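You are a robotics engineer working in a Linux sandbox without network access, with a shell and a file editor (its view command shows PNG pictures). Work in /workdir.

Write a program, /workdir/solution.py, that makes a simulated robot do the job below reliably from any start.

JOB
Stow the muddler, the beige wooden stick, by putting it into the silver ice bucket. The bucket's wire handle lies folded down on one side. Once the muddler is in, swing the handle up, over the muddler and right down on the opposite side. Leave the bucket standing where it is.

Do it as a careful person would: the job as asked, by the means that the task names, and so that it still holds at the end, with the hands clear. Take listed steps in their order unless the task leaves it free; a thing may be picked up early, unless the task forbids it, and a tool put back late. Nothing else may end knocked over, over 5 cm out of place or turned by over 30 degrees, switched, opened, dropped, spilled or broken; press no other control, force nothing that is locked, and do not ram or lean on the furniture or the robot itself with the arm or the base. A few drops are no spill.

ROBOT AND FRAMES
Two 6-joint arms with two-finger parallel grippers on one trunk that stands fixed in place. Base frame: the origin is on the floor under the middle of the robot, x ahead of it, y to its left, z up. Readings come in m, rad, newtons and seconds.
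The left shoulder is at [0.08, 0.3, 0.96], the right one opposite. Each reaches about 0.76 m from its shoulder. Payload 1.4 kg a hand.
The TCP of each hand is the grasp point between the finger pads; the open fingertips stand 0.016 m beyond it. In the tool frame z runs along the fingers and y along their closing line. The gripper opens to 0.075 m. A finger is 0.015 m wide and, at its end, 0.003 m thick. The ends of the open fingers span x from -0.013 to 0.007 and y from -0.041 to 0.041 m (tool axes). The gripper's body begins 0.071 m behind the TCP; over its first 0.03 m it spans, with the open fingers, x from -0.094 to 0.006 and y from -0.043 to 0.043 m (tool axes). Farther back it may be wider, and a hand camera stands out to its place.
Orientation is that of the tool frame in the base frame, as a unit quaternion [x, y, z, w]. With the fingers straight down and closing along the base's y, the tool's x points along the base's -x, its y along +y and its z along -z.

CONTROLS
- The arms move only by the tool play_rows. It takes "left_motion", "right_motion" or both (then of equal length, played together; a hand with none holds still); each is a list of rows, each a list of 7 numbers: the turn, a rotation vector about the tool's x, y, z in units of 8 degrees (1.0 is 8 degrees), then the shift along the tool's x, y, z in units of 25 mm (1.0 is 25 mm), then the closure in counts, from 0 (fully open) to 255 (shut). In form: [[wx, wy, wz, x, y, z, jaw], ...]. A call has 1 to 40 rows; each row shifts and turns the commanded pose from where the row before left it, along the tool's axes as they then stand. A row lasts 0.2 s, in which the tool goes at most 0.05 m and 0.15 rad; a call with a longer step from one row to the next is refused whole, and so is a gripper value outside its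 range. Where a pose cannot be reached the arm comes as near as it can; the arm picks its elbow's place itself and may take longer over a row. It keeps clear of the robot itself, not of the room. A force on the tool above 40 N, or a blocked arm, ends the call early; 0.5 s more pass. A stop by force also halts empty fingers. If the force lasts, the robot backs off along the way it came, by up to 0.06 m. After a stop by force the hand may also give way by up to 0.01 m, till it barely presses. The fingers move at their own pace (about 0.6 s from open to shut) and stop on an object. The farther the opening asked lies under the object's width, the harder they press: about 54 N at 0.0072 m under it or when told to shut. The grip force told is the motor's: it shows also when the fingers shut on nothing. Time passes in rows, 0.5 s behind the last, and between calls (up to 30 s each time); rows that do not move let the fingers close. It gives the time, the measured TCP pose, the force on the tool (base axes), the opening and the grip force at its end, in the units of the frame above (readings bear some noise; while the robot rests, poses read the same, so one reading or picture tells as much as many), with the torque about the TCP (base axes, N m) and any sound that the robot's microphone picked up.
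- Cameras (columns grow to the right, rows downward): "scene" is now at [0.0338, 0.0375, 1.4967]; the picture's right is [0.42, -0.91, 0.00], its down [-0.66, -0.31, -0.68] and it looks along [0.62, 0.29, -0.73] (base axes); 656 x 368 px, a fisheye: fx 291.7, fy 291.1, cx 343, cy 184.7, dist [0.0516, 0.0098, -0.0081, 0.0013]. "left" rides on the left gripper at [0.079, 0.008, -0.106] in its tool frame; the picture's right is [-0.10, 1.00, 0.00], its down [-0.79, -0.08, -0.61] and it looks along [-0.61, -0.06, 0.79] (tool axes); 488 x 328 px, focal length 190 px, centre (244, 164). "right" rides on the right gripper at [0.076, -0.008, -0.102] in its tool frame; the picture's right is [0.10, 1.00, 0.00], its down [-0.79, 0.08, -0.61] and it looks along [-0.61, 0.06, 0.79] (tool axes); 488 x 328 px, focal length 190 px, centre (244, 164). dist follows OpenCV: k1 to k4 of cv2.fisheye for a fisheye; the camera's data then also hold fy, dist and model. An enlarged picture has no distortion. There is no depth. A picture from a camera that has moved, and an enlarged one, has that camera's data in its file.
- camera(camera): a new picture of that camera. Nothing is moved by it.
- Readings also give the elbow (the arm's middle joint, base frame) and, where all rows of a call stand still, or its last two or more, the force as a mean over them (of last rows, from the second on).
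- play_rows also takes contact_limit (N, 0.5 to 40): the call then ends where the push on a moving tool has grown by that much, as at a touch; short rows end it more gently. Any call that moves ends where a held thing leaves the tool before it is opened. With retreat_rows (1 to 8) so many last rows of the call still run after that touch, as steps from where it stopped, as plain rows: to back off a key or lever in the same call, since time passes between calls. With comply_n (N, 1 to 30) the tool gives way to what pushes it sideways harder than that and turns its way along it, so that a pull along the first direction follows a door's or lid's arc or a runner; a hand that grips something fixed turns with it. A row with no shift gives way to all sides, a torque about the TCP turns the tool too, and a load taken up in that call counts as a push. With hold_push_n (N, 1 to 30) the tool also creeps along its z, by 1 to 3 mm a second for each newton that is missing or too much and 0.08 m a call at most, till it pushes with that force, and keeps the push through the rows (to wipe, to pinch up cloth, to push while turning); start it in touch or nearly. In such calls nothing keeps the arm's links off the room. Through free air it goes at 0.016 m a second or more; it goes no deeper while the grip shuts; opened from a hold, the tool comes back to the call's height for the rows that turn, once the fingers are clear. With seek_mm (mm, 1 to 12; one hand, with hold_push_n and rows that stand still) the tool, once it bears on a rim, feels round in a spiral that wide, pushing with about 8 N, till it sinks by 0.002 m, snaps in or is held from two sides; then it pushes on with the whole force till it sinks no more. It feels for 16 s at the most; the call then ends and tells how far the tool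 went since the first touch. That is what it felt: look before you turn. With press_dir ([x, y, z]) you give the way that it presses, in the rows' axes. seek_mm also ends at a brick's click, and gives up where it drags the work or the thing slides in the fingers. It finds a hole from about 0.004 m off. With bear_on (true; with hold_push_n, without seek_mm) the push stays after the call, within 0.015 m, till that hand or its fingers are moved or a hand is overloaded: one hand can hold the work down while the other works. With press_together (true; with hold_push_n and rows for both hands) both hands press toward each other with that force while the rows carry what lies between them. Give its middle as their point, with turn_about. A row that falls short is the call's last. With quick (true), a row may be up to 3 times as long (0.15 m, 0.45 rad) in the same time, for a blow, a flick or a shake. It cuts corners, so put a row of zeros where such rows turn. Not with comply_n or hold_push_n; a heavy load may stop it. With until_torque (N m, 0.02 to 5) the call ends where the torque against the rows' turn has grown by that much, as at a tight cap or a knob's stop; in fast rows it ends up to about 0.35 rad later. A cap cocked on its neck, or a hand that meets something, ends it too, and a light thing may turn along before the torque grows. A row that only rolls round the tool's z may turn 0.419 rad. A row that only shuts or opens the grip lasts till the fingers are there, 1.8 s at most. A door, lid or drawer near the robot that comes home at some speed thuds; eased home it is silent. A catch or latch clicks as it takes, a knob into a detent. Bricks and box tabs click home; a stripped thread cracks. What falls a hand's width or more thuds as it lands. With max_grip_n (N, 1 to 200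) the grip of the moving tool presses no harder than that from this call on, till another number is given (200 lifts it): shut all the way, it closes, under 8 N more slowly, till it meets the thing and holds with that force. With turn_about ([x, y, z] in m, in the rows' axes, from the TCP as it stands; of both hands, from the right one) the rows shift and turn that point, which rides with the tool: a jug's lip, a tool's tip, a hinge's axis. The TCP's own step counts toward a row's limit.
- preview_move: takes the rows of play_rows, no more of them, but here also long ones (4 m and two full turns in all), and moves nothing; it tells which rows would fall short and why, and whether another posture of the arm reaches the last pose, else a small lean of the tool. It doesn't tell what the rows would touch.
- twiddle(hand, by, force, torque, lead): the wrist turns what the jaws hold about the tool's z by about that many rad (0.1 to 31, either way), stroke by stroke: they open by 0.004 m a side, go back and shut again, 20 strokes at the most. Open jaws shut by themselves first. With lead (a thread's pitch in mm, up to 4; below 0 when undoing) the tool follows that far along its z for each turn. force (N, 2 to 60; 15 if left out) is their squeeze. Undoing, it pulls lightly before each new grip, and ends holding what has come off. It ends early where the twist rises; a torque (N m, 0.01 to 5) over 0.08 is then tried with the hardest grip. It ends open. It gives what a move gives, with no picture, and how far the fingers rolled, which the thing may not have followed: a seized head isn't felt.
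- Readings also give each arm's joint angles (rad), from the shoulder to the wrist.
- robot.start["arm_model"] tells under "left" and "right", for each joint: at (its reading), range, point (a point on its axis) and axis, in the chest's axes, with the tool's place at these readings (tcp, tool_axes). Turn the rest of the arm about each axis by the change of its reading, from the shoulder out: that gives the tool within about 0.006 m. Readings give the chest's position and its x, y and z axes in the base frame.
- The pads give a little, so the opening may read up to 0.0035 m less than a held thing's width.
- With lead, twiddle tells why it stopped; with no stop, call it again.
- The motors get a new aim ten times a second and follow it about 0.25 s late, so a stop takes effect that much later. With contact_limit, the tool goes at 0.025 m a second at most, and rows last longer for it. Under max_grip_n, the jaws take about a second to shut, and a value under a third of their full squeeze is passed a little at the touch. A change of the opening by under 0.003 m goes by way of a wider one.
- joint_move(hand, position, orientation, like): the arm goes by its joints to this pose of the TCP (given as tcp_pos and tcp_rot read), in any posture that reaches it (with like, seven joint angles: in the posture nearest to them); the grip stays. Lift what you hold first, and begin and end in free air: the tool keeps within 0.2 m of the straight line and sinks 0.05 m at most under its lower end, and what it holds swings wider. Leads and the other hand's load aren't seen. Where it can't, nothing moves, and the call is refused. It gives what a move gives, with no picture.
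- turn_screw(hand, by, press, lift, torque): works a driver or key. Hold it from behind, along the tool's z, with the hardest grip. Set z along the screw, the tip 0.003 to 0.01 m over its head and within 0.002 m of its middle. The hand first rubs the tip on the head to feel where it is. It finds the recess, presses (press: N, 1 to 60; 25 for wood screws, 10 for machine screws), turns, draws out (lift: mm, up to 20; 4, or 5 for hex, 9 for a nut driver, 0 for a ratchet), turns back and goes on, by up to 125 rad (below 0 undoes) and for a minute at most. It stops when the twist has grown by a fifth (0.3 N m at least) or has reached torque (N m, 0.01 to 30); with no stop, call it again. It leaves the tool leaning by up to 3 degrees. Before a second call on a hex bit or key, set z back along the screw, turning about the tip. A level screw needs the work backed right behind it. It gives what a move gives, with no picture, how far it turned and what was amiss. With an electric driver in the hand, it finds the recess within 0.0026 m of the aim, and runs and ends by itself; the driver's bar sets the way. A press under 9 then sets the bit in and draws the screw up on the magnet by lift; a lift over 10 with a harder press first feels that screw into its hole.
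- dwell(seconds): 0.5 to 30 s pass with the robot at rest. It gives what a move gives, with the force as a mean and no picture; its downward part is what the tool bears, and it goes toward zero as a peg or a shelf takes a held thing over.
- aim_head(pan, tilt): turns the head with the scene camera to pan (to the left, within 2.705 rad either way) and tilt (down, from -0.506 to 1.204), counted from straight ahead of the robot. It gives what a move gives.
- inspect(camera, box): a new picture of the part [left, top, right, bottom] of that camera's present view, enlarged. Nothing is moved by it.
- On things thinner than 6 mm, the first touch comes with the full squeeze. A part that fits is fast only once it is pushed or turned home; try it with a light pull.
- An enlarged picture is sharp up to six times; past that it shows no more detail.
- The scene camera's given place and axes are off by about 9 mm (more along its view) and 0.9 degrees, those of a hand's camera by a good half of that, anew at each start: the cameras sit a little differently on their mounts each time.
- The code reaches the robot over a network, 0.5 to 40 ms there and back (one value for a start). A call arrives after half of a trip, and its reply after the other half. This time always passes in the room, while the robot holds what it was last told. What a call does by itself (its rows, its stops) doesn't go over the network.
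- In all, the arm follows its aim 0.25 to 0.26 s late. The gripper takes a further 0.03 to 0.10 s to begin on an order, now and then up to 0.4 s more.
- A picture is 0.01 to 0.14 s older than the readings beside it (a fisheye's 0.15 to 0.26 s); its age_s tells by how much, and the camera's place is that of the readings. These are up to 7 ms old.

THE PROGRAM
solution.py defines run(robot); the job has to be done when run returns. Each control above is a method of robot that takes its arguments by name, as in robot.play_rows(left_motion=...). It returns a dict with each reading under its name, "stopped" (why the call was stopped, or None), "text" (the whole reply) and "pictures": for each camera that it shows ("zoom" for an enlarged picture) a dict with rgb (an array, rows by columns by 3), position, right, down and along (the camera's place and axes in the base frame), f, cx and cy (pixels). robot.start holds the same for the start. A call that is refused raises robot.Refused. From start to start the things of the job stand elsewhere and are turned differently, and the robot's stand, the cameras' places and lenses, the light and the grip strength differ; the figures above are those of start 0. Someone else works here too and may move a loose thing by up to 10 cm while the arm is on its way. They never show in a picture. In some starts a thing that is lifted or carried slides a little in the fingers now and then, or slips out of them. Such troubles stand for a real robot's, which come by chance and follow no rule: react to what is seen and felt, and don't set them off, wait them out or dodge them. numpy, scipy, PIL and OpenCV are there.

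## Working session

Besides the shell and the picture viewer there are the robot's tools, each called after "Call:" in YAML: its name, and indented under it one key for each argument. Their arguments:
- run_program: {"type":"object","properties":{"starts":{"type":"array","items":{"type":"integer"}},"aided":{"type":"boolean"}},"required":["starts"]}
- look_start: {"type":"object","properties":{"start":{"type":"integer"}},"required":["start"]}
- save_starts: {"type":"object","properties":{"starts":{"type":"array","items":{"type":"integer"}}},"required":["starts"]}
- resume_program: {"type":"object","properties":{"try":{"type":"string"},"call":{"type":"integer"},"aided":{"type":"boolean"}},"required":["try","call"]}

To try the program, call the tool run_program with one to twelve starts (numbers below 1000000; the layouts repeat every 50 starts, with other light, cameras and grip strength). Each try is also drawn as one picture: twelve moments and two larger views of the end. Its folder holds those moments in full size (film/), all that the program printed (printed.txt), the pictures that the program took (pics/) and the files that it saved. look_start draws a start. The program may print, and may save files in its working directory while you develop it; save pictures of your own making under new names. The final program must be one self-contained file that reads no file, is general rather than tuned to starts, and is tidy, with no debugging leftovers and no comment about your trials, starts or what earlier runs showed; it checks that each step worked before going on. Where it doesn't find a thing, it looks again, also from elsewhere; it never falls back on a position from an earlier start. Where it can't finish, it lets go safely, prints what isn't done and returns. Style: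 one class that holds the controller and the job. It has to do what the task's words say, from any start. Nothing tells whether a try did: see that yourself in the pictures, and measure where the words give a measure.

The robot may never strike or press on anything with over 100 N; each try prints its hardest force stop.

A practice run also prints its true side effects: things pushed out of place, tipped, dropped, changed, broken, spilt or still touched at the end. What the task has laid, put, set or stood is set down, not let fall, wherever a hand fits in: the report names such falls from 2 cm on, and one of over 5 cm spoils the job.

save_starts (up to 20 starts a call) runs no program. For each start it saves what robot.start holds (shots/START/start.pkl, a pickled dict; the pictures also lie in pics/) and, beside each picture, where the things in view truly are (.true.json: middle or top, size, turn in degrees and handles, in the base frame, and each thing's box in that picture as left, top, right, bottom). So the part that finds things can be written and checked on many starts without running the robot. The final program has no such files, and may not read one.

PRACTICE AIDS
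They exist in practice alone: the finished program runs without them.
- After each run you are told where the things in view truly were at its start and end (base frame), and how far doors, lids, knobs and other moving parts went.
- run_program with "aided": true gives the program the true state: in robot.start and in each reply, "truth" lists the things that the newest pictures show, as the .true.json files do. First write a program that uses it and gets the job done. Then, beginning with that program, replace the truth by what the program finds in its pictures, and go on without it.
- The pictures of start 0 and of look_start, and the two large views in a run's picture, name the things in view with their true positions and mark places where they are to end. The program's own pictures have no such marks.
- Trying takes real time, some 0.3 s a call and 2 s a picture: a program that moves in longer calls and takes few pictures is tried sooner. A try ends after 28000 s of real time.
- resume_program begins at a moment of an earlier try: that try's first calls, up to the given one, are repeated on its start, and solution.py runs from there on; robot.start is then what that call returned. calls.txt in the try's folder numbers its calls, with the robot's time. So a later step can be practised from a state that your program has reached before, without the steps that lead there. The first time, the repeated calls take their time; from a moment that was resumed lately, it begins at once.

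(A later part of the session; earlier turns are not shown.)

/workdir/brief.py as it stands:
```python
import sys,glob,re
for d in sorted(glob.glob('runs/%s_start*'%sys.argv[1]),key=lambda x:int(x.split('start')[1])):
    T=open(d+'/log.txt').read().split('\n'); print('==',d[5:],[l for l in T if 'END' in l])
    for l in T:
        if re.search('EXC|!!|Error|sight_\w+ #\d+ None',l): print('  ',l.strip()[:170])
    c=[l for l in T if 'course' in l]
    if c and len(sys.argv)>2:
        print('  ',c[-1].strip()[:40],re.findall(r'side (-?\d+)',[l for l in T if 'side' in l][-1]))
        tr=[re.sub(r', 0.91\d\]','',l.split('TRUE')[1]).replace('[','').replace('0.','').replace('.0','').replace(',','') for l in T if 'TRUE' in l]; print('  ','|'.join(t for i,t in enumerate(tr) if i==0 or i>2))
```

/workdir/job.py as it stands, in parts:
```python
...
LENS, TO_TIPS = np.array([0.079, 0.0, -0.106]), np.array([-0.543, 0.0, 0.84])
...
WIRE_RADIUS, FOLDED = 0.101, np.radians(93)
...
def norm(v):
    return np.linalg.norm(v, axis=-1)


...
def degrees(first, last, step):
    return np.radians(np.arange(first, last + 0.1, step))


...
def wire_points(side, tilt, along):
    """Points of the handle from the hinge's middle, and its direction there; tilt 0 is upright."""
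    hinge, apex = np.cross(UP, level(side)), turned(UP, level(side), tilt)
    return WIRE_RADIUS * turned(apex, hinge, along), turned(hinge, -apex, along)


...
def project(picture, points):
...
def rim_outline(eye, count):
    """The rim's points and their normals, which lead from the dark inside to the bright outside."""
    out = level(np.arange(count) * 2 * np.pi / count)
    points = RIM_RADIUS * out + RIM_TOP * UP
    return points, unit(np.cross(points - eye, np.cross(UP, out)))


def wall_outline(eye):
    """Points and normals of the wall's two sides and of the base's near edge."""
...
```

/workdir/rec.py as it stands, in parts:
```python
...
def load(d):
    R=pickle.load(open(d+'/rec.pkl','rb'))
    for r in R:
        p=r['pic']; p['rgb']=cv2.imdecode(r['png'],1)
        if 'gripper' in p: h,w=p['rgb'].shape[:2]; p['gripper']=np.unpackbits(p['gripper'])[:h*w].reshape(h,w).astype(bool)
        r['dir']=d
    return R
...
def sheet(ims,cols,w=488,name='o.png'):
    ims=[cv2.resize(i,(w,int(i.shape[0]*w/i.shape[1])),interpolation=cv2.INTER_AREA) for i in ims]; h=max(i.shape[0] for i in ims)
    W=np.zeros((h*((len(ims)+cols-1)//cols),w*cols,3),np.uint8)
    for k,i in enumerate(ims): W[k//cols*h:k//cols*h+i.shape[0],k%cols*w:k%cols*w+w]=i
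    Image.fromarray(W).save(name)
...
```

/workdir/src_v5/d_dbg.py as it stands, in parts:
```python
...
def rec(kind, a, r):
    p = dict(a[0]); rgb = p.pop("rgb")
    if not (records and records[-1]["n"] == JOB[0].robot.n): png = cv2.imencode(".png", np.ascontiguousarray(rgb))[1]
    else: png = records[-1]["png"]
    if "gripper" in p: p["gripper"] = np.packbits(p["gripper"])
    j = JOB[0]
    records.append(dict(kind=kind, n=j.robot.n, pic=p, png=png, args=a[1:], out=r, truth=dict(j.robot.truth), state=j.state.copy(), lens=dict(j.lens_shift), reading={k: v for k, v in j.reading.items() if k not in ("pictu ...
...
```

Call:
run_program:
  starts: [41,42,47]
  aided: true

```text
start 41: the program ran to its end; ended at 273 s after 110 calls; force stops 0; side effects: none; picture: runs/042_start41/film.png
truly, at the start (base frame, m): muddler middle [0.692, -0.154, 0.834], turned -166.0 degrees; ice bucket middle [0.617, 0.168, 0.915], turned -96.0 degrees; ice bucket handle middle [0.554, 0.176, 0.987], turned to 93.0 degrees (shut 93.0, open -93.0); jigger middle [0.78, -0.235, 0.864], turned -90.0 degrees; tumbler middle [0.795, -0.35, 0.866], turned -90.0 degrees; garnish dish middle [0.795, 0.33, 0.835], turned -88.0 degrees; top tool unit drawer middle [0.73, -0.122, 0.692], slid to 0.0 (shut 0.0, open 0.475); tumbler middle [0.807, -0.47, 0.866], turned -90.0 degrees
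truly, at the end (base frame, m): muddler middle [0.615, 0.168, 0.904], turned -6.0 degrees; ice bucket middle [0.621, 0.168, 0.915], turned -97.0 degrees; ice bucket handle middle [0.684, 0.161, 0.987], turned to -93.0 degrees (shut 93.0, open -93.0); ice cube middle [0.581, 0.151, 0.836], turned -150.0 degrees; ice cube middle [0.621, 0.168, 0.836], turned -90.0 degrees; ice cube middle [0.658, 0.189, 0.836], turned 29.0 degrees; ice cube middle [0.615, 0.125, 0.836], turned -90.0 degrees; cocktail cherry middle [0.779, 0.366, 0.833], turned -40.0 degrees; tumbler middle [0.795, -0.35, 0.866], turned -90.0 degrees; ice cube middle [0.654, 0.14, 0.836], turned -30.0 degrees; tumbler middle [0.807, -0.47, 0.866], turned -90.0 degrees; shot glass middle [0.785, 0.53, 0.85], turned -90.0 degrees; garnish dish middle [0.795, 0.33, 0.835], turned -88.0 degrees; cocktail cherry middle [0.811, 0.4, 0.833], turned -90.0 degrees; tumbler middle [0.795, -0.59, 0.866], turned -90.0 degrees; jigger middle [0.78, -0.235, 0.864], turned -90.0 degrees
truly, parts that move: ice bucket handle turns from 93 (shut) to -93 (open) degrees: 93 at the start, -93 to 93 on the way, -93 at the end; top tool unit drawer slides from 0 (shut) to 475 (open) mm: 0 at the start, 0 to 0 on the way, 0 at the end; second tool unit drawer slides from 0 (shut) to 475 (open) mm: 0 at the start, 0 to 0 on the way, 0 at the end; third tool unit drawer slides from 0 (shut) to 475 (open) mm: 0 at the start, 0 to 0 on the way, 0 at the end
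Done: the muddler is in the bucket and the handle lies on the other side.

start 42: the program ran to its end; ended at 479 s after 193 calls; force stops 0; side effects: none; picture: runs/042_start42/film.png
truly, at the start (base frame, m): muddler middle [0.538, -0.152, 0.834], turned 115.0 degrees; ice bucket middle [0.572, 0.144, 0.915], turned -66.0 degrees; ice bucket handle middle [0.513, 0.119, 0.987], turned to 93.0 degrees (shut 93.0, open -93.0); tumbler middle [0.807, -0.32, 0.866], turned -90.0 degrees; tumbler middle [0.795, -0.2, 0.866], turned -90.0 degrees; tumbler middle [0.795, -0.44, 0.866], turned -90.0 degrees; bar spoon middle [0.755, 0.106, 0.824], turned -88.0 degrees; garnish dish middle [0.795, 0.48, 0.835], turned -88.0 degrees; jigger middle [0.78, -0.085, 0.864], turned -90.0 degrees
truly, at the end (base frame, m): muddler middle [0.572, 0.151, 0.904], turned -42.0 degrees; ice bucket middle [0.574, 0.145, 0.915], turned -66.0 degrees; ice bucket handle middle [0.632, 0.172, 0.987], turned to -93.0 degrees (shut 93.0, open -93.0); soda button middle [0.615, -0.69, 0.861], slid to -0.0 (shut 0.0, open 0.004); ice cube middle [0.616, 0.148, 0.836], turned -4.0 degrees; ice cube middle [0.585, 0.102, 0.836], turned -60.0 degrees; cola button middle [0.615, -0.749, 0.861], slid to -0.0 (shut 0.0, open 0.004); garnish dish middle [0.795, 0.48, 0.835], turned -88.0 degrees; tumbler middle [0.795, -0.44, 0.866], turned -90.0 degrees; cocktail cherry middle [0.811, 0.414, 0.833], turned 110.0 degrees; tumbler middle [0.807, -0.32, 0.866], turned -90.0 degrees; coaster middle [0.81, -0.56, 0.823], turned -90.0 degrees; mixer main switch middle [0.61, -0.822, 0.866], turned to 90.0 degrees (shut 0.0, open 90.0)
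truly, parts that move: ice bucket handle turns from 93 (shut) to -93 (open) degrees: 93 at the start, -93 to 93 on the way, -93 at the end; soda button slides from 0 (shut) to 4 (open) mm: -0 at the start, -0 to -0 on the way, -0 at the end; cola button slides from 0 (shut) to 4 (open) mm: -0 at the start, -0 to -0 on the way, -0 at the end; mixer main switch turns from 0 (shut) to 90 (open) degrees: 90 at the start, 90 to 90 on the way, 90 at the end; top tool unit drawer slides from 0 (shut) to 475 (open) mm: 0 at the start, 0 to 0 on the way, 0 at the end; second tool unit drawer slides from 0 (shut) to 475 (open) mm: 0 at the start, 0 to 0 on the way, 0 at the end
Done: the muddler is in the bucket and the handle lies on the other side.

start 47: the program ran to its end; ended at 632 s after 240 calls; force stops 0; side effects: none; picture: runs/042_start47/film.png
truly, at the start (base frame, m): muddler middle [0.63, -0.181, 0.834], turned 127.0 degrees; ice bucket middle [0.606, 0.148, 0.915], turned -98.0 degrees; ice bucket handle middle [0.543, 0.158, 0.987], turned to 93.0 degrees (shut 93.0, open -93.0); jigger middle [0.78, -0.285, 0.864], turned -90.0 degrees; garnish dish middle [0.795, 0.28, 0.835], turned -88.0 degrees; top tool unit drawer middle [0.73, -0.172, 0.692], slid to 0.0 (shut 0.0, open 0.475); tumbler middle [0.795, -0.4, 0.866], turned -90.0 degrees; shot glass middle [0.785, 0.48, 0.85], turned -90.0 degrees
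truly, at the end (base frame, m): muddler middle [0.602, 0.148, 0.904], turned -8.0 degrees; ice bucket middle [0.608, 0.148, 0.915], turned -98.0 degrees; ice bucket handle middle [0.671, 0.14, 0.987], turned to -93.0 degrees (shut 93.0, open -93.0); ice cube middle [0.608, 0.148, 0.836], turned -91.0 degrees; ice cube middle [0.644, 0.169, 0.836], turned 28.0 degrees; shot glass middle [0.785, 0.48, 0.85], turned -90.0 degrees; tumbler middle [0.795, -0.4, 0.866], turned -90.0 degrees; cocktail cherry middle [0.779, 0.316, 0.833], turned -40.0 degrees; jigger middle [0.78, -0.285, 0.864], turned -90.0 degrees; ice cube middle [0.601, 0.106, 0.836], turned -91.0 degrees; shot glass middle [0.785, 0.56, 0.85], turned -90.0 degrees; ice cube middle [0.64, 0.12, 0.836], turned -31.0 degrees; tumbler middle [0.807, -0.52, 0.866], turned -90.0 degrees; cocktail cherry middle [0.811, 0.35, 0.833], turned -90.0 degrees; garnish dish middle [0.795, 0.28, 0.835], turned -88.0 degrees; cocktail cherry middle [0.811, 0.282, 0.833], turned 10.0 degrees
truly, parts that move: ice bucket handle turns from 93 (shut) to -93 (open) degrees: 93 at the start, -93 to 93 on the way, -93 at the end; top tool unit drawer slides from 0 (shut) to 475 (open) mm: 0 at the start, 0 to 0 on the way, 0 at the end; second tool unit drawer slides from 0 (shut) to 475 (open) mm: 0 at the start, 0 to 0 on the way, 0 at the end; third tool unit drawer slides from 0 (shut) to 475 (open) mm: 0 at the start, 0 to 0 on the way, 0 at the end
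Done: the muddler is in the bucket and the handle lies on the other side.
```

```bash
cd /workdir && python3 -W ignore brief.py 042 1; for s in 42 47; do echo == $s; sed -n '/> swing/,/EXC/p' runs/042_start$s/log.txt | grep -v "course" | head -24 | cut -c1-230 | sed 's/np.float64//g; s/array//g; s/^ *//' ; grep course runs/042_start$s/log.txt | tail -1; done
```

```text
== 042_start41 [' END t 273.1 calls 110']
   course 1.8 left 0.0 1 -68.0 [  40   40   ['173']
    617 168 -96 0 93| 617 168 -96 0 93| 617 168 -96 0 93| 617 168 -96 0 58| 621 168 -97 0 -64| 621 168 -97 0 -93
== 042_start42 [' END t 478.7 calls 193']
   EXC fold_over RuntimeError('the handle is not between the fingers') 1204
   EXC fold_over RuntimeError('the handle is not between the fingers') 1204
   course 1.7 left -15.0 1 -68.0 [  40   40 ['-155']
    572 144 -66 0 93| 572 144 -66 0 93| 572 144 -66 0 93| 572 144 -66 0 93| 572 144 -66 0 93| 572 144 -66 0 93| 572 144 -66 0 93| 572 144 -66 0 93| 572 144 -66 0 93| 572 144 -66 0 93| 572 144 -66 0 93| 572 144 -66 0 93| 572 144 -66 0 93| 572 144 -66 0 93| 572 144 -66 0 93| 572 144 -66 0 51.7| 573 145 -67 0 -69.2| 574 145 -66 0 -93
== 042_start47 [' END t 632.0 calls 240']
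   EXC fold_over RuntimeError('the handle is not between the fingers') 1204
   EXC fold_over RuntimeError('the handle is not between the fingers') 1204
   EXC fold_over RuntimeError('the handle is not between the fingers') 1204
   course 1.7 left 0.0 1 -68.0 [  40   40   ['173']
    606 148 -98 0 93| 606 148 -98 0 93| 606 148 -98 0 93| 606 148 -98 0 93| 606 148 -98 0 93| 606 148 -98 0 93| 606 148 -98 0 93| 606 148 -98 0 93| 606 148 -98 0 93| 606 148 -98 0 93| 606 148 -98 0 93| 606 148 -98 0 93| 606 148 -98 0 93| 606 148 -98 0 93| 606 148 -98 0 93| 606 148 -98 0 93| 606 148 -98 0 93| 606 148 -98 0 93| 606 148 -98 0 93| 606 148 -98 0 93| 606 148 -98 0 93| 608 148 -98 0 56.1| 608 148 -98 0 -71.7| 608 148 -98 0 -93
== 42
> swing () call 78 t 210.6
TRUE [0.572, 0.144, 0.915] -66.0 0 93.0
. follow right #80 [ 0.44 -0.43  1.  ] err [ 1.2 -1.2  1.1] F [-3.7, 2.3, -2.6] gap 0.0483
- grip #81 None ('left', (0.06,), 0.0599, 0.1, 'F', [2.6, -0.2, 1.1]) 0.0s
TRUE [0.572, 0.144, 0.915] -66.0 0 93.0
. follow left #83 [0.437 0.134 1.045] err [-0.3  0.3  5.6] F [1.1, 1.5, -0.4] gap 0.0599
- sight_bucket #84 arr(180,) ('B [0.5666 0.1533] true ([0.572, 0.144, 0.915], -156.0, 0, 93.0) side -157 bias (([ 1.6,  0.4,  0. ,  2.2, -0.5, -3.9]), (-2.6))', [0.88]) 0.1s
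TRUE [0.572, 0.144, 0.915] -66.0 0 93.0
. follow left #86 [0.448 0.136 0.995] err [1.2 0.4 0. ] F [-0.7, -0.8, 2.0] gap 0.0599
- sight_bucket #87 arr(180,) ('B [0.5667 0.1536] true ([0.572, 0.144, 0.915], -156.0, 0, 93.0) side -157 bias (([ 1.5,  0.4, -0.1,  2.2, -0.5, -3.9]), (-2.5))', [0.82, 0.86]) 0.2s
TRUE [0.572, 0.144, 0.915] -66.0 0 93.0
. follow left #89 [0.462 0.138 0.995] err [ 0.6  0.3 -1.4] F [-2.6, 1.9, -0.2] gap 0.0599
- sight_bucket #90 arr(180,) ('B [0.5667 0.1539] true ([0.572, 0.144, 0.915], -156.0, 0, 93.0) side -157 bias (([ 1.4,  0.5, -0.1,  2.2, -0.5, -3.8]), (-2.5))', [0.72, 0.73]) 0.3s
TRUE [0.572, 0.144, 0.915] -66.0 0 93.0
. follow left #92 [0.476 0.14  0.995] err [0.7 0.  0.6] F [-3.9, 2.8, -1.0] gap 0.0599
TRUE [0.572, 0.144, 0.915] -66.0 0 93.0
. follow left #94 [0.487 0.154 1.057] err [-1.4 -0.   1.7] F [2.6, -2.1, 1.7] gap 0.0146
- grip #95 None ('left', (0, 2), 0.0, 21.0, 'F', [1.7, -1.7, 0.1]) 0.0s
EXC fold_over RuntimeError('the handle is not between the fingers') 1204
> swing () call 122 t 319.8
TRUE [0.572, 0.144, 0.915] -66.0 0 93.0
. follow right #124 [ 0.44 -0.43  1.  ] err [-3.1 -0.4  0.4] F [3.0, -0.2, 1.1] gap 0.0483
- grip #125 None ('left', (0.06,), 0.0606, 0.1, 'F', [1.4, 0.8, 1.7]) 0.0s
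TRUE [0.572, 0.144, 0.915] -66.0 0 93.0
     course 1.7 left -15.0 1 -68.0 [  40   40   30   20   10    0  -10  -30  -50  -70  -80 -100 -110 -120 -130 -140] [ 0  0  0  0  0  0  0  0  0  0 12 12 12 12 12 12]
== 47
> swing () call 78 t 218.1
TRUE [0.606, 0.148, 0.915] -98.0 0 93.0
. follow right #80 [ 0.44 -0.43  1.  ] err [ 0.5 -1.8  0.8] F [-1.3, 0.3, -0.6] gap 0.0476
- grip #81 None ('left', (0.06,), 0.06, 0.0, 'F', [4.2, 1.3, 1.5]) 0.0s
TRUE [0.606, 0.148, 0.915] -98.0 0 93.0
. follow left #83 [0.478 0.164 1.045] err [ 0.3 -0.6  0.8] F [1.8, -0.7, -0.9] gap 0.06
- sight_bucket #84 arr(180,) ('B [0.6083 0.1459] true ([0.606, 0.148, 0.915], 172.0, 0, 93.0) side 172 bias (([ 0.4,  0.2, -0.4, -0.2, -1.3,  0.1]), (-0.2))', [0.81, 0.81]) 0.2s
TRUE [0.606, 0.148, 0.915] -98.0 0 93.0
. follow left #86 [0.49  0.162 0.995] err [ 1.1 -0.6  1.9] F [-0.7, -0.4, 1.8] gap 0.06
- sight_bucket #87 arr(180,) ('B [0.6086 0.146 ] true ([0.606, 0.148, 0.915], 172.0, 0, 93.0) side 172 bias (([ 0.3,  0.2, -0.3, -0.3, -1.4,  0. ]), (-0.0))', [0.7, 0.72]) 0.2s
TRUE [0.606, 0.148, 0.915] -98.0 0 93.0
. follow left #89 [0.504 0.16  0.995] err [ 0.  -0.  -2.4] F [-2.5, 0.7, 0.9] gap 0.06
- sight_bucket #90 arr(180,) ('B [0.6052 0.148 ] true ([0.606, 0.148, 0.915], 172.0, 0, 93.0) side 172 bias (([ 0.3,  0.1, -0.5,  0.2, -1.4,  0.1]), (-0.1))', [0.68, 0.86]) 0.2s
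TRUE [0.606, 0.148, 0.915] -98.0 0 93.0
. follow left #92 [0.514 0.16  0.995] err [ 1.4 -0.5  1.9] F [-4.0, 1.5, -0.7] gap 0.06
TRUE [0.606, 0.148, 0.915] -98.0 0 93.0
. follow left #94 [0.53  0.163 1.06 ] err [-1.  -0.4  1.7] F [4.6, -3.1, 1.7] gap 0.0131
- grip #95 None ('left', (0, 2), 0.0002, 0.1, 'F', [1.4, -1.2, -0.1]) 0.0s
EXC fold_over RuntimeError('the handle is not between the fingers') 1204
> swing () call 123 t 339.3
TRUE [0.606, 0.148, 0.915] -98.0 0 93.0
. follow right #125 [ 0.44 -0.43  1.  ] err [-3.3  1.5 -0.3] F [-0.8, 1.1, -0.7] gap 0.0476
- grip #126 None ('left', (0.06,), 0.0601, 0.0, 'F', [-1.2, -0.7, -0.4]) 0.0s
TRUE [0.606, 0.148, 0.915] -98.0 0 93.0
     course 1.7 left 0.0 1 -68.0 [  40   40   30   20   10    0  -10  -30  -50  -70  -90 -100 -110 -120 -130 -140] [ 0  0  0  0  0  0  0  0  0  0  0 12 12 12 12 12]
```

```bash
cd /workdir && for s in 42 47; do grep -n -E "follow left|EXC|sight_bucket" runs/042_start$s/log.txt | awk '/follow left/ && /0\.995\]/ || /EXC/ || /1\.0[56]/ && /gap 0.01/' | cut -c1-150 | sed 's/  */ /g'; ls runs/042_start$s/pics | grep png | tr '\n' ' ' | sed 's/.png//g' | cut -c380-; echo; done
```

```text
89: . follow left #66 [0.553 0.165 0.995] err [-2.5 0.3 2.6] F [-4.5, 1.0, -0.9] gap 0.0211
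120: . follow left #86 [0.448 0.136 0.995] err [1.2 0.4 0. ] F [-0.7, -0.8, 2.0] gap 0.0599
123: . follow left #89 [0.462 0.138 0.995] err [ 0.6 0.3 -1.4] F [-2.6, 1.9, -0.2] gap 0.0599
126: . follow left #92 [0.476 0.14 0.995] err [0.7 0. 0.6] F [-3.9, 2.8, -1.0] gap 0.0599
128: . follow left #94 [0.487 0.154 1.057] err [-1.4 -0. 1.7] F [2.6, -2.1, 1.7] gap 0.0146
130: EXC fold_over RuntimeError('the handle is not between the fingers') 1204
184: . follow left #138 [0.488 0.154 1.057] err [-2.8 0.8 1.3] F [2.7, -0.9, 0.6] gap 0.0145
186: EXC fold_over RuntimeError('the handle is not between the fingers') 1204
240: . follow left #182 [0.488 0.153 1.057] err [-1.2 -2.9 -1.6] F [3.2, -1.6, 1.1] gap 0.0144
left 112_left 114_left 117_left 126_scene 127_zoom 129_scene 130_zoom 132_left 136_left 138_left 142_right 146_right 148_right 152_right 155_left 156_left 158_left 159_left 161_left 162_left 164_left 167_left 175_scene 176_zoom 178_scene 179_zoom 181_left 184_left 187_left 190_right 194_right 196_right 199_right 203_left 204_left 206_left 207_left 209_left 210_left 212_left 214_left 218_left 221_left 225_scene 226_zoom 

121: . follow left #86 [0.49 0.162 0.995] err [ 1.1 -0.6 1.9] F [-0.7, -0.4, 1.8] gap 0.06
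124: . follow left #89 [0.504 0.16 0.995] err [ 0. -0. -2.4] F [-2.5, 0.7, 0.9] gap 0.06
127: . follow left #92 [0.514 0.16 0.995] err [ 1.4 -0.5 1.9] F [-4.0, 1.5, -0.7] gap 0.06
129: . follow left #94 [0.53 0.163 1.06 ] err [-1. -0.4 1.7] F [4.6, -3.1, 1.7] gap 0.0131
131: EXC fold_over RuntimeError('the handle is not between the fingers') 1204
151: . follow left #112 [0.459 0.057 1.052] err [-0.8 0.3 1.6] F [0.5, -2.6, 0.8] gap 0.012
186: . follow left #139 [0.533 0.164 1.06 ] err [-1.8 -0.3 -0.2] F [1.2, -0.1, -0.2] gap 0.014
188: EXC fold_over RuntimeError('the handle is not between the fingers') 1204
208: . follow left #157 [0.459 0.055 1.052] err [-1.2 0.6 0.4] F [0.6, -5.3, 0.6] gap 0.012
243: . follow left #184 [0.532 0.159 1.06 ] err [-1.6 0.1 -0.1] F [3.7, -1.0, 1.1] gap 0.013
245: EXC fold_over RuntimeError('the handle is not between the fingers') 1204
265: . follow left #202 [0.459 0.055 1.052] err [-2.7 0.4 -1.2] F [0.6, 0.3, -1.2] gap 0.012
300: . follow left #229 [0.533 0.159 1.06 ] err [-3. -0.9 -3.2] F [3.6, -1.1, 0.0] gap 0.0137
left 112_left 114_left 117_left 126_scene 127_zoom 129_scene 130_zoom 132_left 134_left 139_left 144_right 147_right 150_right 153_right 157_left 158_left 160_left 161_left 163_left 164_left 166_left 168_left 177_scene 178_zoom 180_scene 181_zoom 183_left 185_left 189_left 194_right 197_right 199_right 203_right 206_left 207_left 209_left 210_left 212_left 213_left 215_left 218_left 226_scene 227_zoom 229_scene 230_zoom 232_left 234_left 238_left 242_right 246_right 248_right 251_right 254_left 255_left 258_left 259_left 261_left 262_left 264_left 266_left 269_left 272_left 277_scene 278_zoom 
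```

```bash
cd /workdir && python3 - <<'E'
from PIL import Image,ImageDraw
W=Image.new('RGB',(1280,900))
for r,(s,ns) in enumerate([(47,(112,114,117)),(47,(212,215,218)),(47,(261,264,266)),]):
    for c,n in enumerate(ns):
        im=Image.open(f'runs/042_start{s}/pics/{n}_left.png').convert('RGB').crop((134,70,354,225)).resize((426,300),Image.LANCZOS)
        ImageDraw.Draw(im).text((4,4),f'{s} {n}',fill=(255,0,0)); W.paste(im,(427*c,300*r))
W.save('o.png')
E
sed -n '172,190p;230,246p;288,304p' runs/042_start47/log.txt | grep -E "sight_bucket|follow left" | cut -c1-200 | sed 's/np.float64//g; s/array//g; s/  */ /g; s/true ([^)]*)//'
```

```text
 . follow left #128 [0.48 0.163 1.043] err [ 1. -0.4 2.6] F [2.0, -0.6, -0.7] gap 0.0601
 - sight_bucket #129 arr(180,) ('B [0.6088 0.1453]  side 172 bias (([ 0.4, 0.7, -0.9, 0.1, -1.2, -0.1]), (-0.4))', [0.82, 0.83]) 0.2s
 . follow left #131 [0.493 0.161 0.993] err [ 1.8 -0.3 2.4] F [-0.3, -1.0, 1.8] gap 0.0599
 - sight_bucket #132 arr(180,) ('B [0.6092 0.1455]  side 172 bias (([ 0.3, 0.6, -0.8, -0.1, -1.2, -0.1]), (-0.2))', [0.71, 0.74]) 0.2s
 . follow left #134 [0.507 0.159 0.993] err [-0.4 0.4 -1.6] F [-3.2, 1.8, -0.6] gap 0.0599
 - sight_bucket #135 arr(180,) ('B [0.6078 0.1489]  side 172 bias (([ 0.2, 0.5, -0.9, 0.2, -1.3, 0. ]), (-0.3))', [0.65, 0.78]) 0.2s
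 . follow left #137 [0.519 0.161 0.993] err [ 0.4 -0.8 -0.5] F [-3.5, 1.6, -1.0] gap 0.0599
 . follow left #139 [0.533 0.164 1.06 ] err [-1.8 -0.3 -0.2] F [1.2, -0.1, -0.2] gap 0.014
 . follow left #173 [0.484 0.159 1.042] err [-1.3 0.9 -0.4] F [1.1, 0.0, -0.6] gap 0.0599
 - sight_bucket #174 arr(180,) ('B [0.61 0.144]  side 173 bias (([ 0.3, 0.9, -1.2, 0.1, -1.3, 0. ]), (-0.3))', [0.84, 0.82]) 0.2s
 . follow left #176 [0.496 0.157 0.992] err [ 0.4 -1. 3.8] F [-0.9, -0.4, 2.2] gap 0.0599
 - sight_bucket #177 arr(180,) ('B [0.6104 0.1441]  side 173 bias (([ 0.2, 0.8, -1.1, -0.1, -1.3, -0. ]), (-0.2))', [0.7, 0.77]) 0.2s
 . follow left #179 [0.51 0.156 0.992] err [-0.7 1.3 -4.1] F [-4.1, 1.6, -1.4] gap 0.0599
 - sight_bucket #180 arr(180,) ('B [0.6074 0.146 ]  side 173 bias (([ 0.2, 0.7, -1.3, 0.4, -1.4, 0. ]), (-0.3))', [0.69, 0.85]) 0.2s
 . follow left #182 [0.521 0.156 0.992] err [1.6 0. 0. ] F [0.6, -1.2, 1.0] gap 0.0599
 . follow left #184 [0.532 0.159 1.06 ] err [-1.6 0.1 -0.1] F [3.7, -1.0, 1.1] gap 0.013
 . follow left #218 [0.486 0.158 1.04 ] err [0.6 0.5 1.6] F [4.2, -2.0, 0.9] gap 0.0595
 - sight_bucket #219 arr(180,) ('B [0.6102 0.1435]  side 173 bias (([ 0.3, 1. , -1.4, 0.3, -1.3, -0. ]), (-0.2))', [0.84, 0.81]) 0.2s
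 . follow left #221 [0.498 0.157 0.99 ] err [ 2.1 -0.6 2.5] F [2.9, -2.5, 1.8] gap 0.0598
 - sight_bucket #222 arr(180,) ('B [0.6105 0.1437]  side 173 bias (([ 0.2, 0.9, -1.3, 0.1, -1.3, -0.1]), (-0.2))', [0.73, 0.73]) 0.2s
 . follow left #224 [0.512 0.155 0.99 ] err [-1.3 1. -3.3] F [-4.8, 1.4, -1.8] gap 0.0593
 - sight_bucket #225 arr(180,) ('B [0.608 0.1456]  side 173 bias (([ 0.2, 0.8, -1.5, 0.5, -1.4, 0. ]), (-0.2))', [0.74, 0.86]) 0.2s
 . follow left #227 [0.524 0.155 0.99 ] err [-0.5 0.5 -0.6] F [-5.2, 0.6, -0.7] gap 0.0593
 . follow left #229 [0.533 0.159 1.06 ] err [-3. -0.9 -3.2] F [3.6, -1.1, 0.0] gap 0.0137
 . follow left #232 [0.7 0.139 1.028] err [-1.1 -1.5 -0.8] F [-10.4, 2.2, -1.5] gap 0.0048
```

View /workdir/o.png

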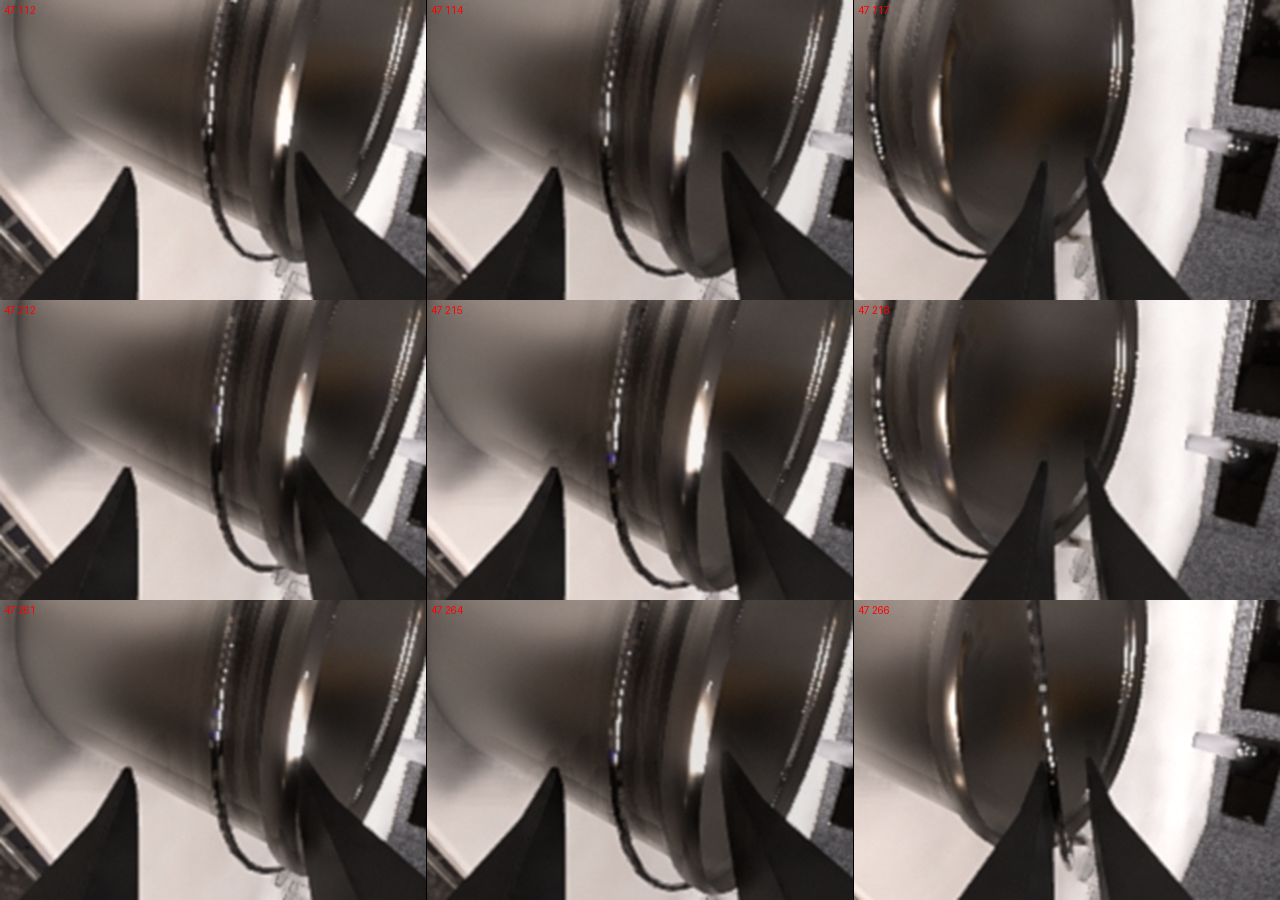

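```bash
cd /workdir && cat > shift3.py <<'E'
import glob,re,sys,numpy as np
for d in sorted(sum([glob.glob(f'runs/{r}_start*') for r in sys.argv[1:]],[])):
    T=open(d+'/log.txt').read()
    for part in T.split('> swing')[1:]:
        part=re.split(r'< swing|EXC',part); miss=len(part)>1 and 'not between' in part[1][:80]; part=part[0]
        c=re.findall(r'course \S+ (\w+) (\S+) (\S+)',part)
        S=re.findall(r"sight_bucket #\d+ (\S+) \('B \[\s*(\S+)\s+(\S+)\s*\] true \(\[(\S+), (\S+),.*?side (-?\d+).*?', \[(.*?)\]\)",part)
        if len(S)<3 or not c: continue
        side=np.radians(float(S[-1][5])); al=np.radians(float(c[-1][1])); o=np.array([np.cos(side+al),np.sin(side+al)])
        B=np.array([[float(s[1]),float(s[2])] for s in S])
        tr=np.array([[float(x) for x in m] for m in re.findall(r'TRUE \[(\S+), (\S+),',part)])
        nudge=np.linalg.norm(tr[min(5,len(tr)-1)]-tr[0])*1000 if len(tr)>5 else -1
        print(d[5:].replace('_start',' '),c[-1][0][0],'side',S[-1][5],'al',c[-1][1],'out shift mm',(np.diff(B,axis=0)@o*1000).round(1),'shares',S[-1][6] if S[-1][0]!='None' else 'None','nudge %.0f'%nudge,'MISS' if miss else '')
E
python3 shift3.py 033 034 037 039 042
```

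```text
033 22 r side -176 al 0.0 out shift mm [-0.1 -0.2] shares 0.8, 0.8 nudge 1 
033 26 l side 122 al 0.0 out shift mm [0.1 0.1] shares 0.73, 0.7 nudge 4 
033 27 l side -149 al -15.0 out shift mm [-0.3 -0.1] shares 0.82, 0.84 nudge 5 
033 28 l side -177 al 0.0 out shift mm [-0.3 -0.1] shares 0.81, 0.82 nudge 2 
033 30 l side 127 al 15.0 out shift mm [-0. -0.] shares 0.71, 0.72 nudge 1 
033 32 l side 154 al 0.0 out shift mm [ 0.2 -0. ] shares 0.81, 0.8 nudge 0 MISS
033 32 l side 154 al 0.0 out shift mm [0.6 0.2] shares 0.78, 0.76 nudge 1 
033 33 l side 151 al 0.0 out shift mm [0.2 0.1] shares 0.73, 0.74 nudge 2 
033 34 l side -168 al 0.0 out shift mm [-0.6 -0.2] shares 0.79, 0.82 nudge 4 
034 35 l side -165 al 0.0 out shift mm [-0.1  0. ] shares 0.85 nudge 5 
034 36 l side -177 al 0.0 out shift mm [ 0.1 -0. ] shares 0.81, 0.81 nudge 3 
034 37 l side 176 al 0.0 out shift mm [0.1 0.1] shares 0.81, 0.81 nudge 1 
034 38 l side -179 al 0.0 out shift mm [0.2 0.2] shares 0.85 nudge 1 
034 39 l side 180 al 0.0 out shift mm [-0.4 -0.2] shares 0.76, 0.82 nudge 3 
034 50 l side -140 al -15.0 out shift mm [-0.4 -0.3] shares 0.82, 0.82 nudge 2 
034 74 l side 101 al 15.0 out shift mm [-0.1  0.2] shares 0.75, 0.8 nudge 0 
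034 78 l side 180 al 0.0 out shift mm [0.2 0.1] shares 0.77, 0.74 nudge 1 
037 51 l side -176 al 0.0 out shift mm [-0.4  4.2] shares 0.74, 0.87 nudge 0 
037 52 l side 84 al 15.0 out shift mm [-0.2 -0.2] shares 0.76, 0.75 nudge 2 
037 53 r side -122 al -15.0 out shift mm [-0.3 -0.1] shares 0.82, 0.82 nudge 0 
037 54 l side -178 al 0.0 out shift mm [-0.1 -0. ] shares 0.81, 0.82 nudge 1 
037 55 l side -178 al 0.0 out shift mm [-0.2 -0.2] shares 0.73, 0.8 nudge 5 
037 56 l side -131 al -15.0 out shift mm [-0.1  0.1] shares 0.76, 0.63 nudge 0 
037 57 l side 118 al 0.0 out shift mm [0.4 0.1] shares 0.8, 0.8 nudge 2 
037 58 l side -169 al 0.0 out shift mm [0.1 0.1] shares 0.79, 0.83 nudge 1 
039 59 r side -135 al 0.0 out shift mm [-0.3 -0.4] shares 0.77, 0.77 nudge 3 
039 60 r side -133 al -15.0 out shift mm [0.7 0.6] shares 0.8, 0.81 nudge 4 
039 61 l side 175 al 0.0 out shift mm [-0.2  0. ] shares 0.68, 0.74 nudge 0 MISS
039 61 l side 175 al 0.0 out shift mm [-0.3 -0.1] shares 0.69, 0.69 nudge 1 
039 62 l side 171 al 0.0 out shift mm [0.  0.2] shares 0.77, 0.77 nudge 0 MISS
039 62 l side 171 al 0.0 out shift mm [0.2 0.2] shares 0.76, 0.75 nudge 2 
039 64 l side 104 al 15.0 out shift mm [-0.1 -0. ] shares 0.74, 0.73 nudge 0 
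039 71 l side -106 al -15.0 out shift mm [-0.2 -0.1] shares 0.8, 0.79 nudge 1 
039 75 l side -103 al -30.0 out shift mm [-0.9 -0.4] shares 0.86 nudge 3 
039 81 r side -28 al -60.0 out shift mm [-0.6  0. ] shares None nudge 2 
042 41 l side 173 al 0.0 out shift mm [-0.4  0. ] shares 0.76, 0.79 nudge 0 
042 42 l side -157 al -15.0 out shift mm [-0.1 -0. ] shares 0.72, 0.73 nudge 0 MISS
042 42 l side -156 al -15.0 out shift mm [ 0.1 -0. ] shares 0.74, 0.73 nudge 0 MISS
042 42 l side -155 al -15.0 out shift mm [0.1 0. ] shares 0.73, 0.76 nudge 0 
042 47 l side 172 al 0.0 out shift mm [-0.3  3.6] shares 0.68, 0.86 nudge 0 MISS
042 47 l side 172 al 0.0 out shift mm [-0.4  1.9] shares 0.65, 0.78 nudge 0 MISS
042 47 l side 173 al 0.0 out shift mm [-0.4  3.2] shares 0.69, 0.85 nudge 0 MISS
042 47 l side 173 al 0.0 out shift mm [-0.3  2.7] shares 0.74, 0.86 nudge 2 
```

```bash
cd /workdir && cat rec.py; cat src/x_rel.py
```

```text
from job import *
import pickle,glob,sys
from PIL import Image,ImageDraw
np.set_printoptions(precision=4,suppress=True,linewidth=200)
def load(d):
    R=pickle.load(open(d+'/rec.pkl','rb'))
    for r in R:
        p=r['pic']; p['rgb']=cv2.imdecode(r['png'],1)
        if 'gripper' in p: h,w=p['rgb'].shape[:2]; p['gripper']=np.unpackbits(p['gripper'])[:h*w].reshape(h,w).astype(bool)
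        r['dir']=d
    return R
def draw(r,out=None):
    p=r['pic']; im=p['rgb'].copy(); out=out or r['out']
    def put(pts,c):
        for u in project(p,pts):
            if np.all(np.abs(u)<3000): cv2.circle(im,tuple(u.astype(int)),1,c,-1)
    if r['kind']=='stick':
        lab=wood_patches(p)[0]>0; e=lab&~ndimage.binary_erosion(lab); im[e]=(0,255,0)
        put(stick_points(r['args'][0]),(0,0,255)); put(stick_points(out[0]),(255,0,0))
    else:
        c=r['args'][0]+out[0][:3]; T=Rotation.from_rotvec(out[0][3:]).as_matrix(); eye=(p['position']-c)@T
        put(c+rim_outline(eye,60)[0]@T.T,(255,0,0)); put(c+wall_outline(eye)[0]@T.T,(0,255,0))
    if 'gripper' in p: g=p['gripper']; im[g&~ndimage.binary_erosion(g)]=(0,255,255)
    cv2.putText(im,'%s #%d %.2f'%(r['dir'].split('/')[-1],r['n'],out[-1]),(3,14),0,0.5,(255,0,255),1)
    return im
def sheet(ims,cols,w=488,name='o.png'):
    ims=[cv2.resize(i,(w,int(i.shape[0]*w/i.shape[1])),interpolation=cv2.INTER_AREA) for i in ims]; h=max(i.shape[0] for i in ims)
    W=np.zeros((h*((len(ims)+cols-1)//cols),w*cols,3),np.uint8)
    for k,i in enumerate(ims): W[k//cols*h:k//cols*h+i.shape[0],k%cols*w:k%cols*w+w]=i
    Image.fromarray(W).save(name)
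if __name__=='__main__':
    ims=[]
    for a in sys.argv[1:]:
        d,ns=a.split(':'); R=load('runs/'+d)
        for n in ns.split(','): ims.append(draw(max([r for r in R if r['n']==int(n)],key=lambda r:r['out'][-1])))
    sheet(ims,3)

def run(robot):
    job = MuddlerJob(Spy(robot)); JOB.append(job)
    try:
        job.prepare()
        for turn in range(2):
            job.attempt(job.fold_over, 3)
            job.robot.camera(camera="scene"); L("RELEASED", job.robot.truth["ice bucket handle"]["now"])
            job.lifted = False
            if not turn: job.side = None; job.get_bearings()
    except Exception: L(traceback.format_exc()); print(traceback.format_exc().split(chr(10))[-2])
    pickle.dump(records, open("rec.pkl", "wb"))
```

```bash
cd /workdir && cat > close.py <<'E'
from rec import *
def big(r,k=3,box=(130,0,370,240)):
    p=r['pic']; im=cv2.resize(p['rgb'],None,fx=k,fy=k,interpolation=cv2.INTER_CUBIC); out=r['out']
    def put(pts,c):
        for u in project(p,pts): cv2.circle(im,tuple((u*k).astype(int)),1,c,-1)
    c=r['args'][0]+out[0][:3]; T=Rotation.from_rotvec(out[0][3:]).as_matrix(); eye=(p['position']-c)@T
    put(c+rim_outline(eye,120)[0]@T.T,(255,0,0)); put(c+wall_outline(eye)[0]@T.T,(0,255,0))
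    put(c+wire_points(r['args'][3],FOLDED,degrees(-78,78,3))[0]@T.T,(0,255,255))
    im=im[box[1]*k:box[3]*k,box[0]*k:box[2]*k].copy()
    cv2.putText(im,'%s #%d %.2f %s'%(r['dir'].split('/')[-1],r['n'],out[-1],(out[0][:3]*1000).round(1)),(3,20),0,0.7,(255,0,255),2)
    return im
if __name__=='__main__':
    R=load('runs/042_start47'); ims=[big(r,box=(110,0,370,240)) for r in R if r['n']==90]
    R=load('runs/042_start42'); ims+=[big(r,box=(110,0,370,240)) for r in R if r['n']==90][-1:]
    R=load('runs/042_start41'); n=[r['n'] for r in R if r['kind']=='bucket' and 'gripper' in r['pic']][-1]; ims+=[big(r,box=(110,0,370,240)) for r in R if r['n']==n][-1:]
    sheet(ims,2,w=640)
E
python3 -W ignore close.py
```

```text
(no output)
```

View /workdir/o.png

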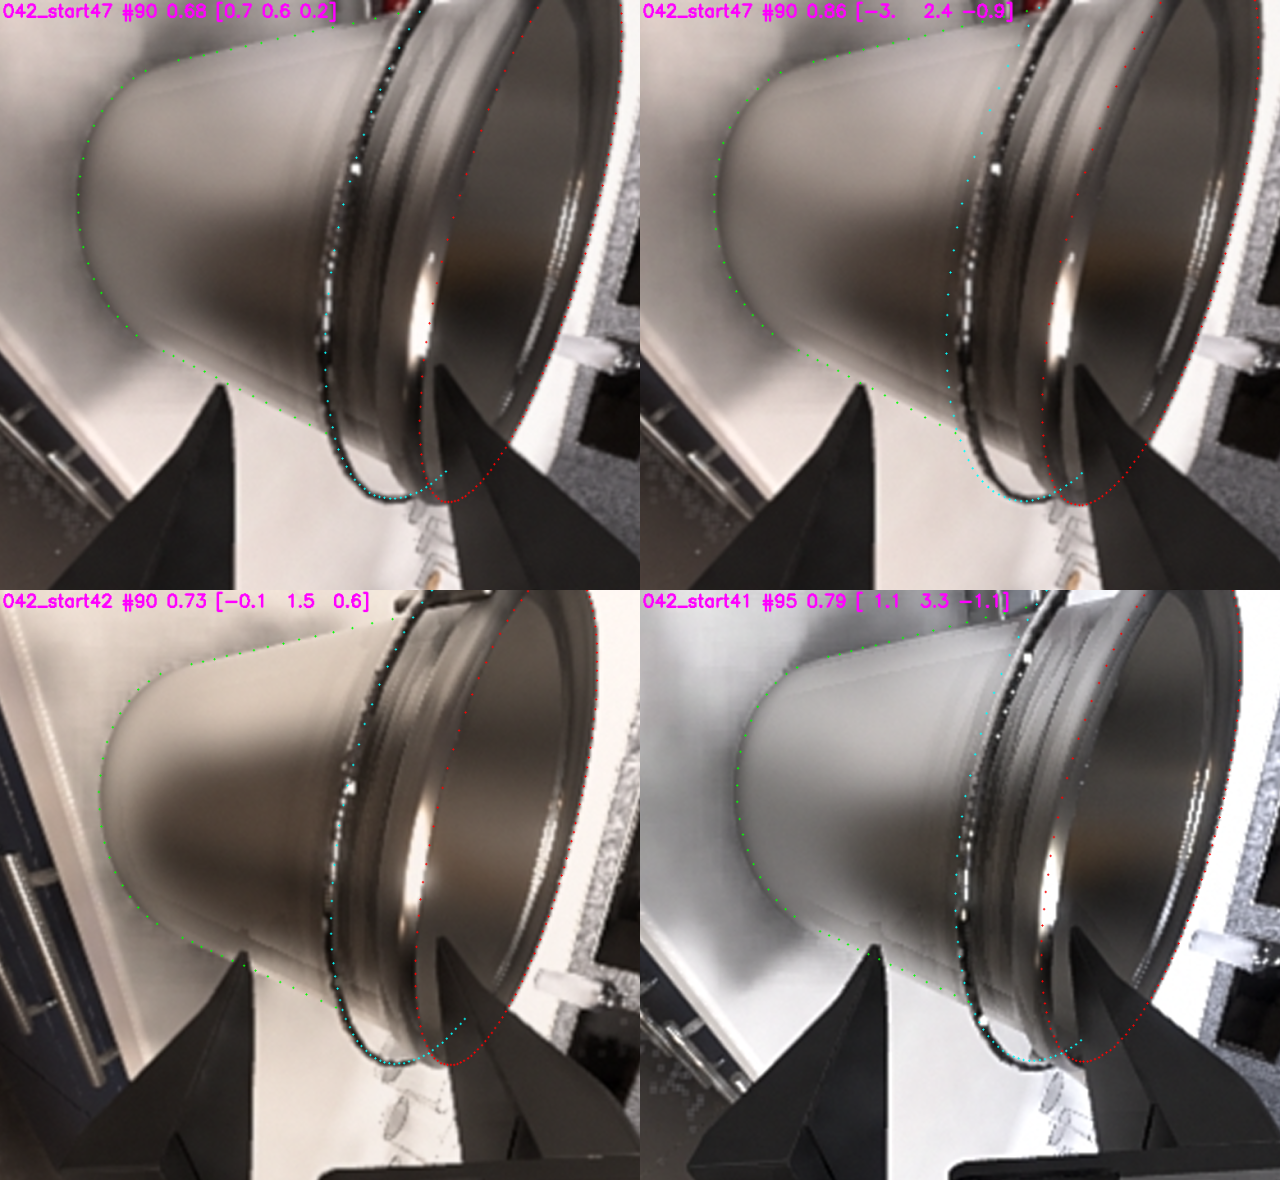

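```bash
cd /workdir && cat > corr.py <<'E'
import glob,re,sys,pickle,numpy as np
from job import *
rows=[];over=[]
for d in sorted(sum([glob.glob(f'runs/{r}_start*') for r in sys.argv[1:]],[])):
    T=open(d+'/log.txt').read()
    lens={h:np.array(v.split(),float) for h,v in zip(('left','right'),re.findall(r'calibrate_lens #\d+ None \[(.*?)\]',T))}
    part=T.split('> swing')[1]
    part=re.split(r'< swing|EXC',part); miss=len(part)>1 and 'not between' in part[1][:80]; part=part[0]
    c=re.findall(r'course \S+ (\w+) (\S+) (\S+)',part)[-1]
    dep=[float(x) for x in re.findall(r"np.float64\((\S+?)\)\)'",part)][-1]
    tr=np.array([[float(x) for x in m] for m in re.findall(r'TRUE \[(\S+), (\S+),',part)])
    nudge=np.linalg.norm(tr[5]-tr[0])*1000
    rows.append((dep,d[5:],c[0][0],lens[c[0]]@TO_TIPS*1000,nudge,miss))
    R=[r for r in pickle.load(open(d+'/rec.pkl','rb')) if r['kind']=='bucket' and 'gripper' in r['pic']]
    for a,b in zip(R,R[1:]):
        if a['n']==b['n'] and np.allclose(a['args'][0],a['args'][2]) and a['out'][2]>0.6 and b['out'][2]-0.7>a['out'][2]-0.6:
            over.append((d[5:],a['n'],round(a['out'][2],2),round(b['out'][2],2),round(1000*float(norm(a['out'][0][:3]-b['out'][0][:3])),1)))
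for r in sorted(rows): print('depth %5.1f %s %s lens %5.1f nudge %.0f'%r[:5],'MISS' if r[5] else '')
for o in over: print(*o)
E
python3 -W ignore corr.py 033 034 037 039 042
```

```text
depth  -3.3 039_start81 r lens  -1.3 nudge 2 
depth  -2.5 042_start42 l lens  -8.0 nudge 0 MISS
depth  -1.2 033_start30 l lens  -9.3 nudge 1 
depth  -0.8 034_start74 l lens  -3.3 nudge 0 
depth  -0.8 037_start58 l lens   6.3 nudge 1 
depth  -0.6 033_start22 r lens  -6.5 nudge 1 
depth  -0.6 039_start62 l lens -12.4 nudge 0 MISS
depth  -0.4 039_start64 l lens  -4.2 nudge 0 
depth  -0.1 042_start47 l lens   6.6 nudge 0 MISS
depth   0.0 039_start71 l lens  -5.4 nudge 1 
depth   0.2 033_start32 l lens  -4.8 nudge 0 MISS
depth   0.5 042_start41 l lens  -7.7 nudge 0 
depth   0.6 037_start53 r lens  -5.8 nudge 0 
depth   0.7 037_start56 l lens  -4.1 nudge 0 
depth   0.7 039_start61 l lens  -6.9 nudge 0 MISS
depth   1.0 037_start54 l lens -15.0 nudge 1 
depth   1.1 033_start28 l lens   4.9 nudge 2 
depth   1.1 039_start59 r lens   4.2 nudge 3 
depth   1.2 033_start34 l lens  -9.5 nudge 4 
depth   1.3 037_start57 l lens  -4.1 nudge 2 
depth   1.8 034_start78 l lens   9.1 nudge 1 
depth   1.8 039_start60 r lens  -4.2 nudge 4 
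depth   2.3 034_start37 l lens  -4.3 nudge 1 
depth   2.6 034_start36 l lens   2.8 nudge 3 
depth   2.8 033_start26 l lens  -2.8 nudge 4 
depth   2.9 034_start38 l lens -14.3 nudge 1 
depth   3.1 037_start55 l lens  -6.5 nudge 5 
depth   3.2 037_start51 l lens  -4.1 nudge 0 
depth   3.3 033_start33 l lens   5.9 nudge 2 
depth   3.6 039_start75 l lens  -8.4 nudge 3 
depth   3.8 033_start27 l lens  -3.2 nudge 5 
depth   3.9 037_start52 l lens  -9.6 nudge 2 
depth   4.3 034_start39 l lens   0.5 nudge 3 
depth   5.3 034_start50 l lens -13.7 nudge 2 
depth   5.5 034_start35 l lens  -9.0 nudge 5 
033_start32 11 0.75 0.92 11.4
033_start32 20 0.67 0.87 8.2
034_start36 11 0.68 1.0 35.4
037_start51 88 0.74 0.87 4.0
037_start57 14 0.82 0.98 2.9
039_start75 86 0.7 0.84 2.4
042_start47 90 0.68 0.86 4.2
042_start47 135 0.65 0.78 4.0
042_start47 180 0.69 0.85 3.8
042_start47 225 0.74 0.86 3.7
```

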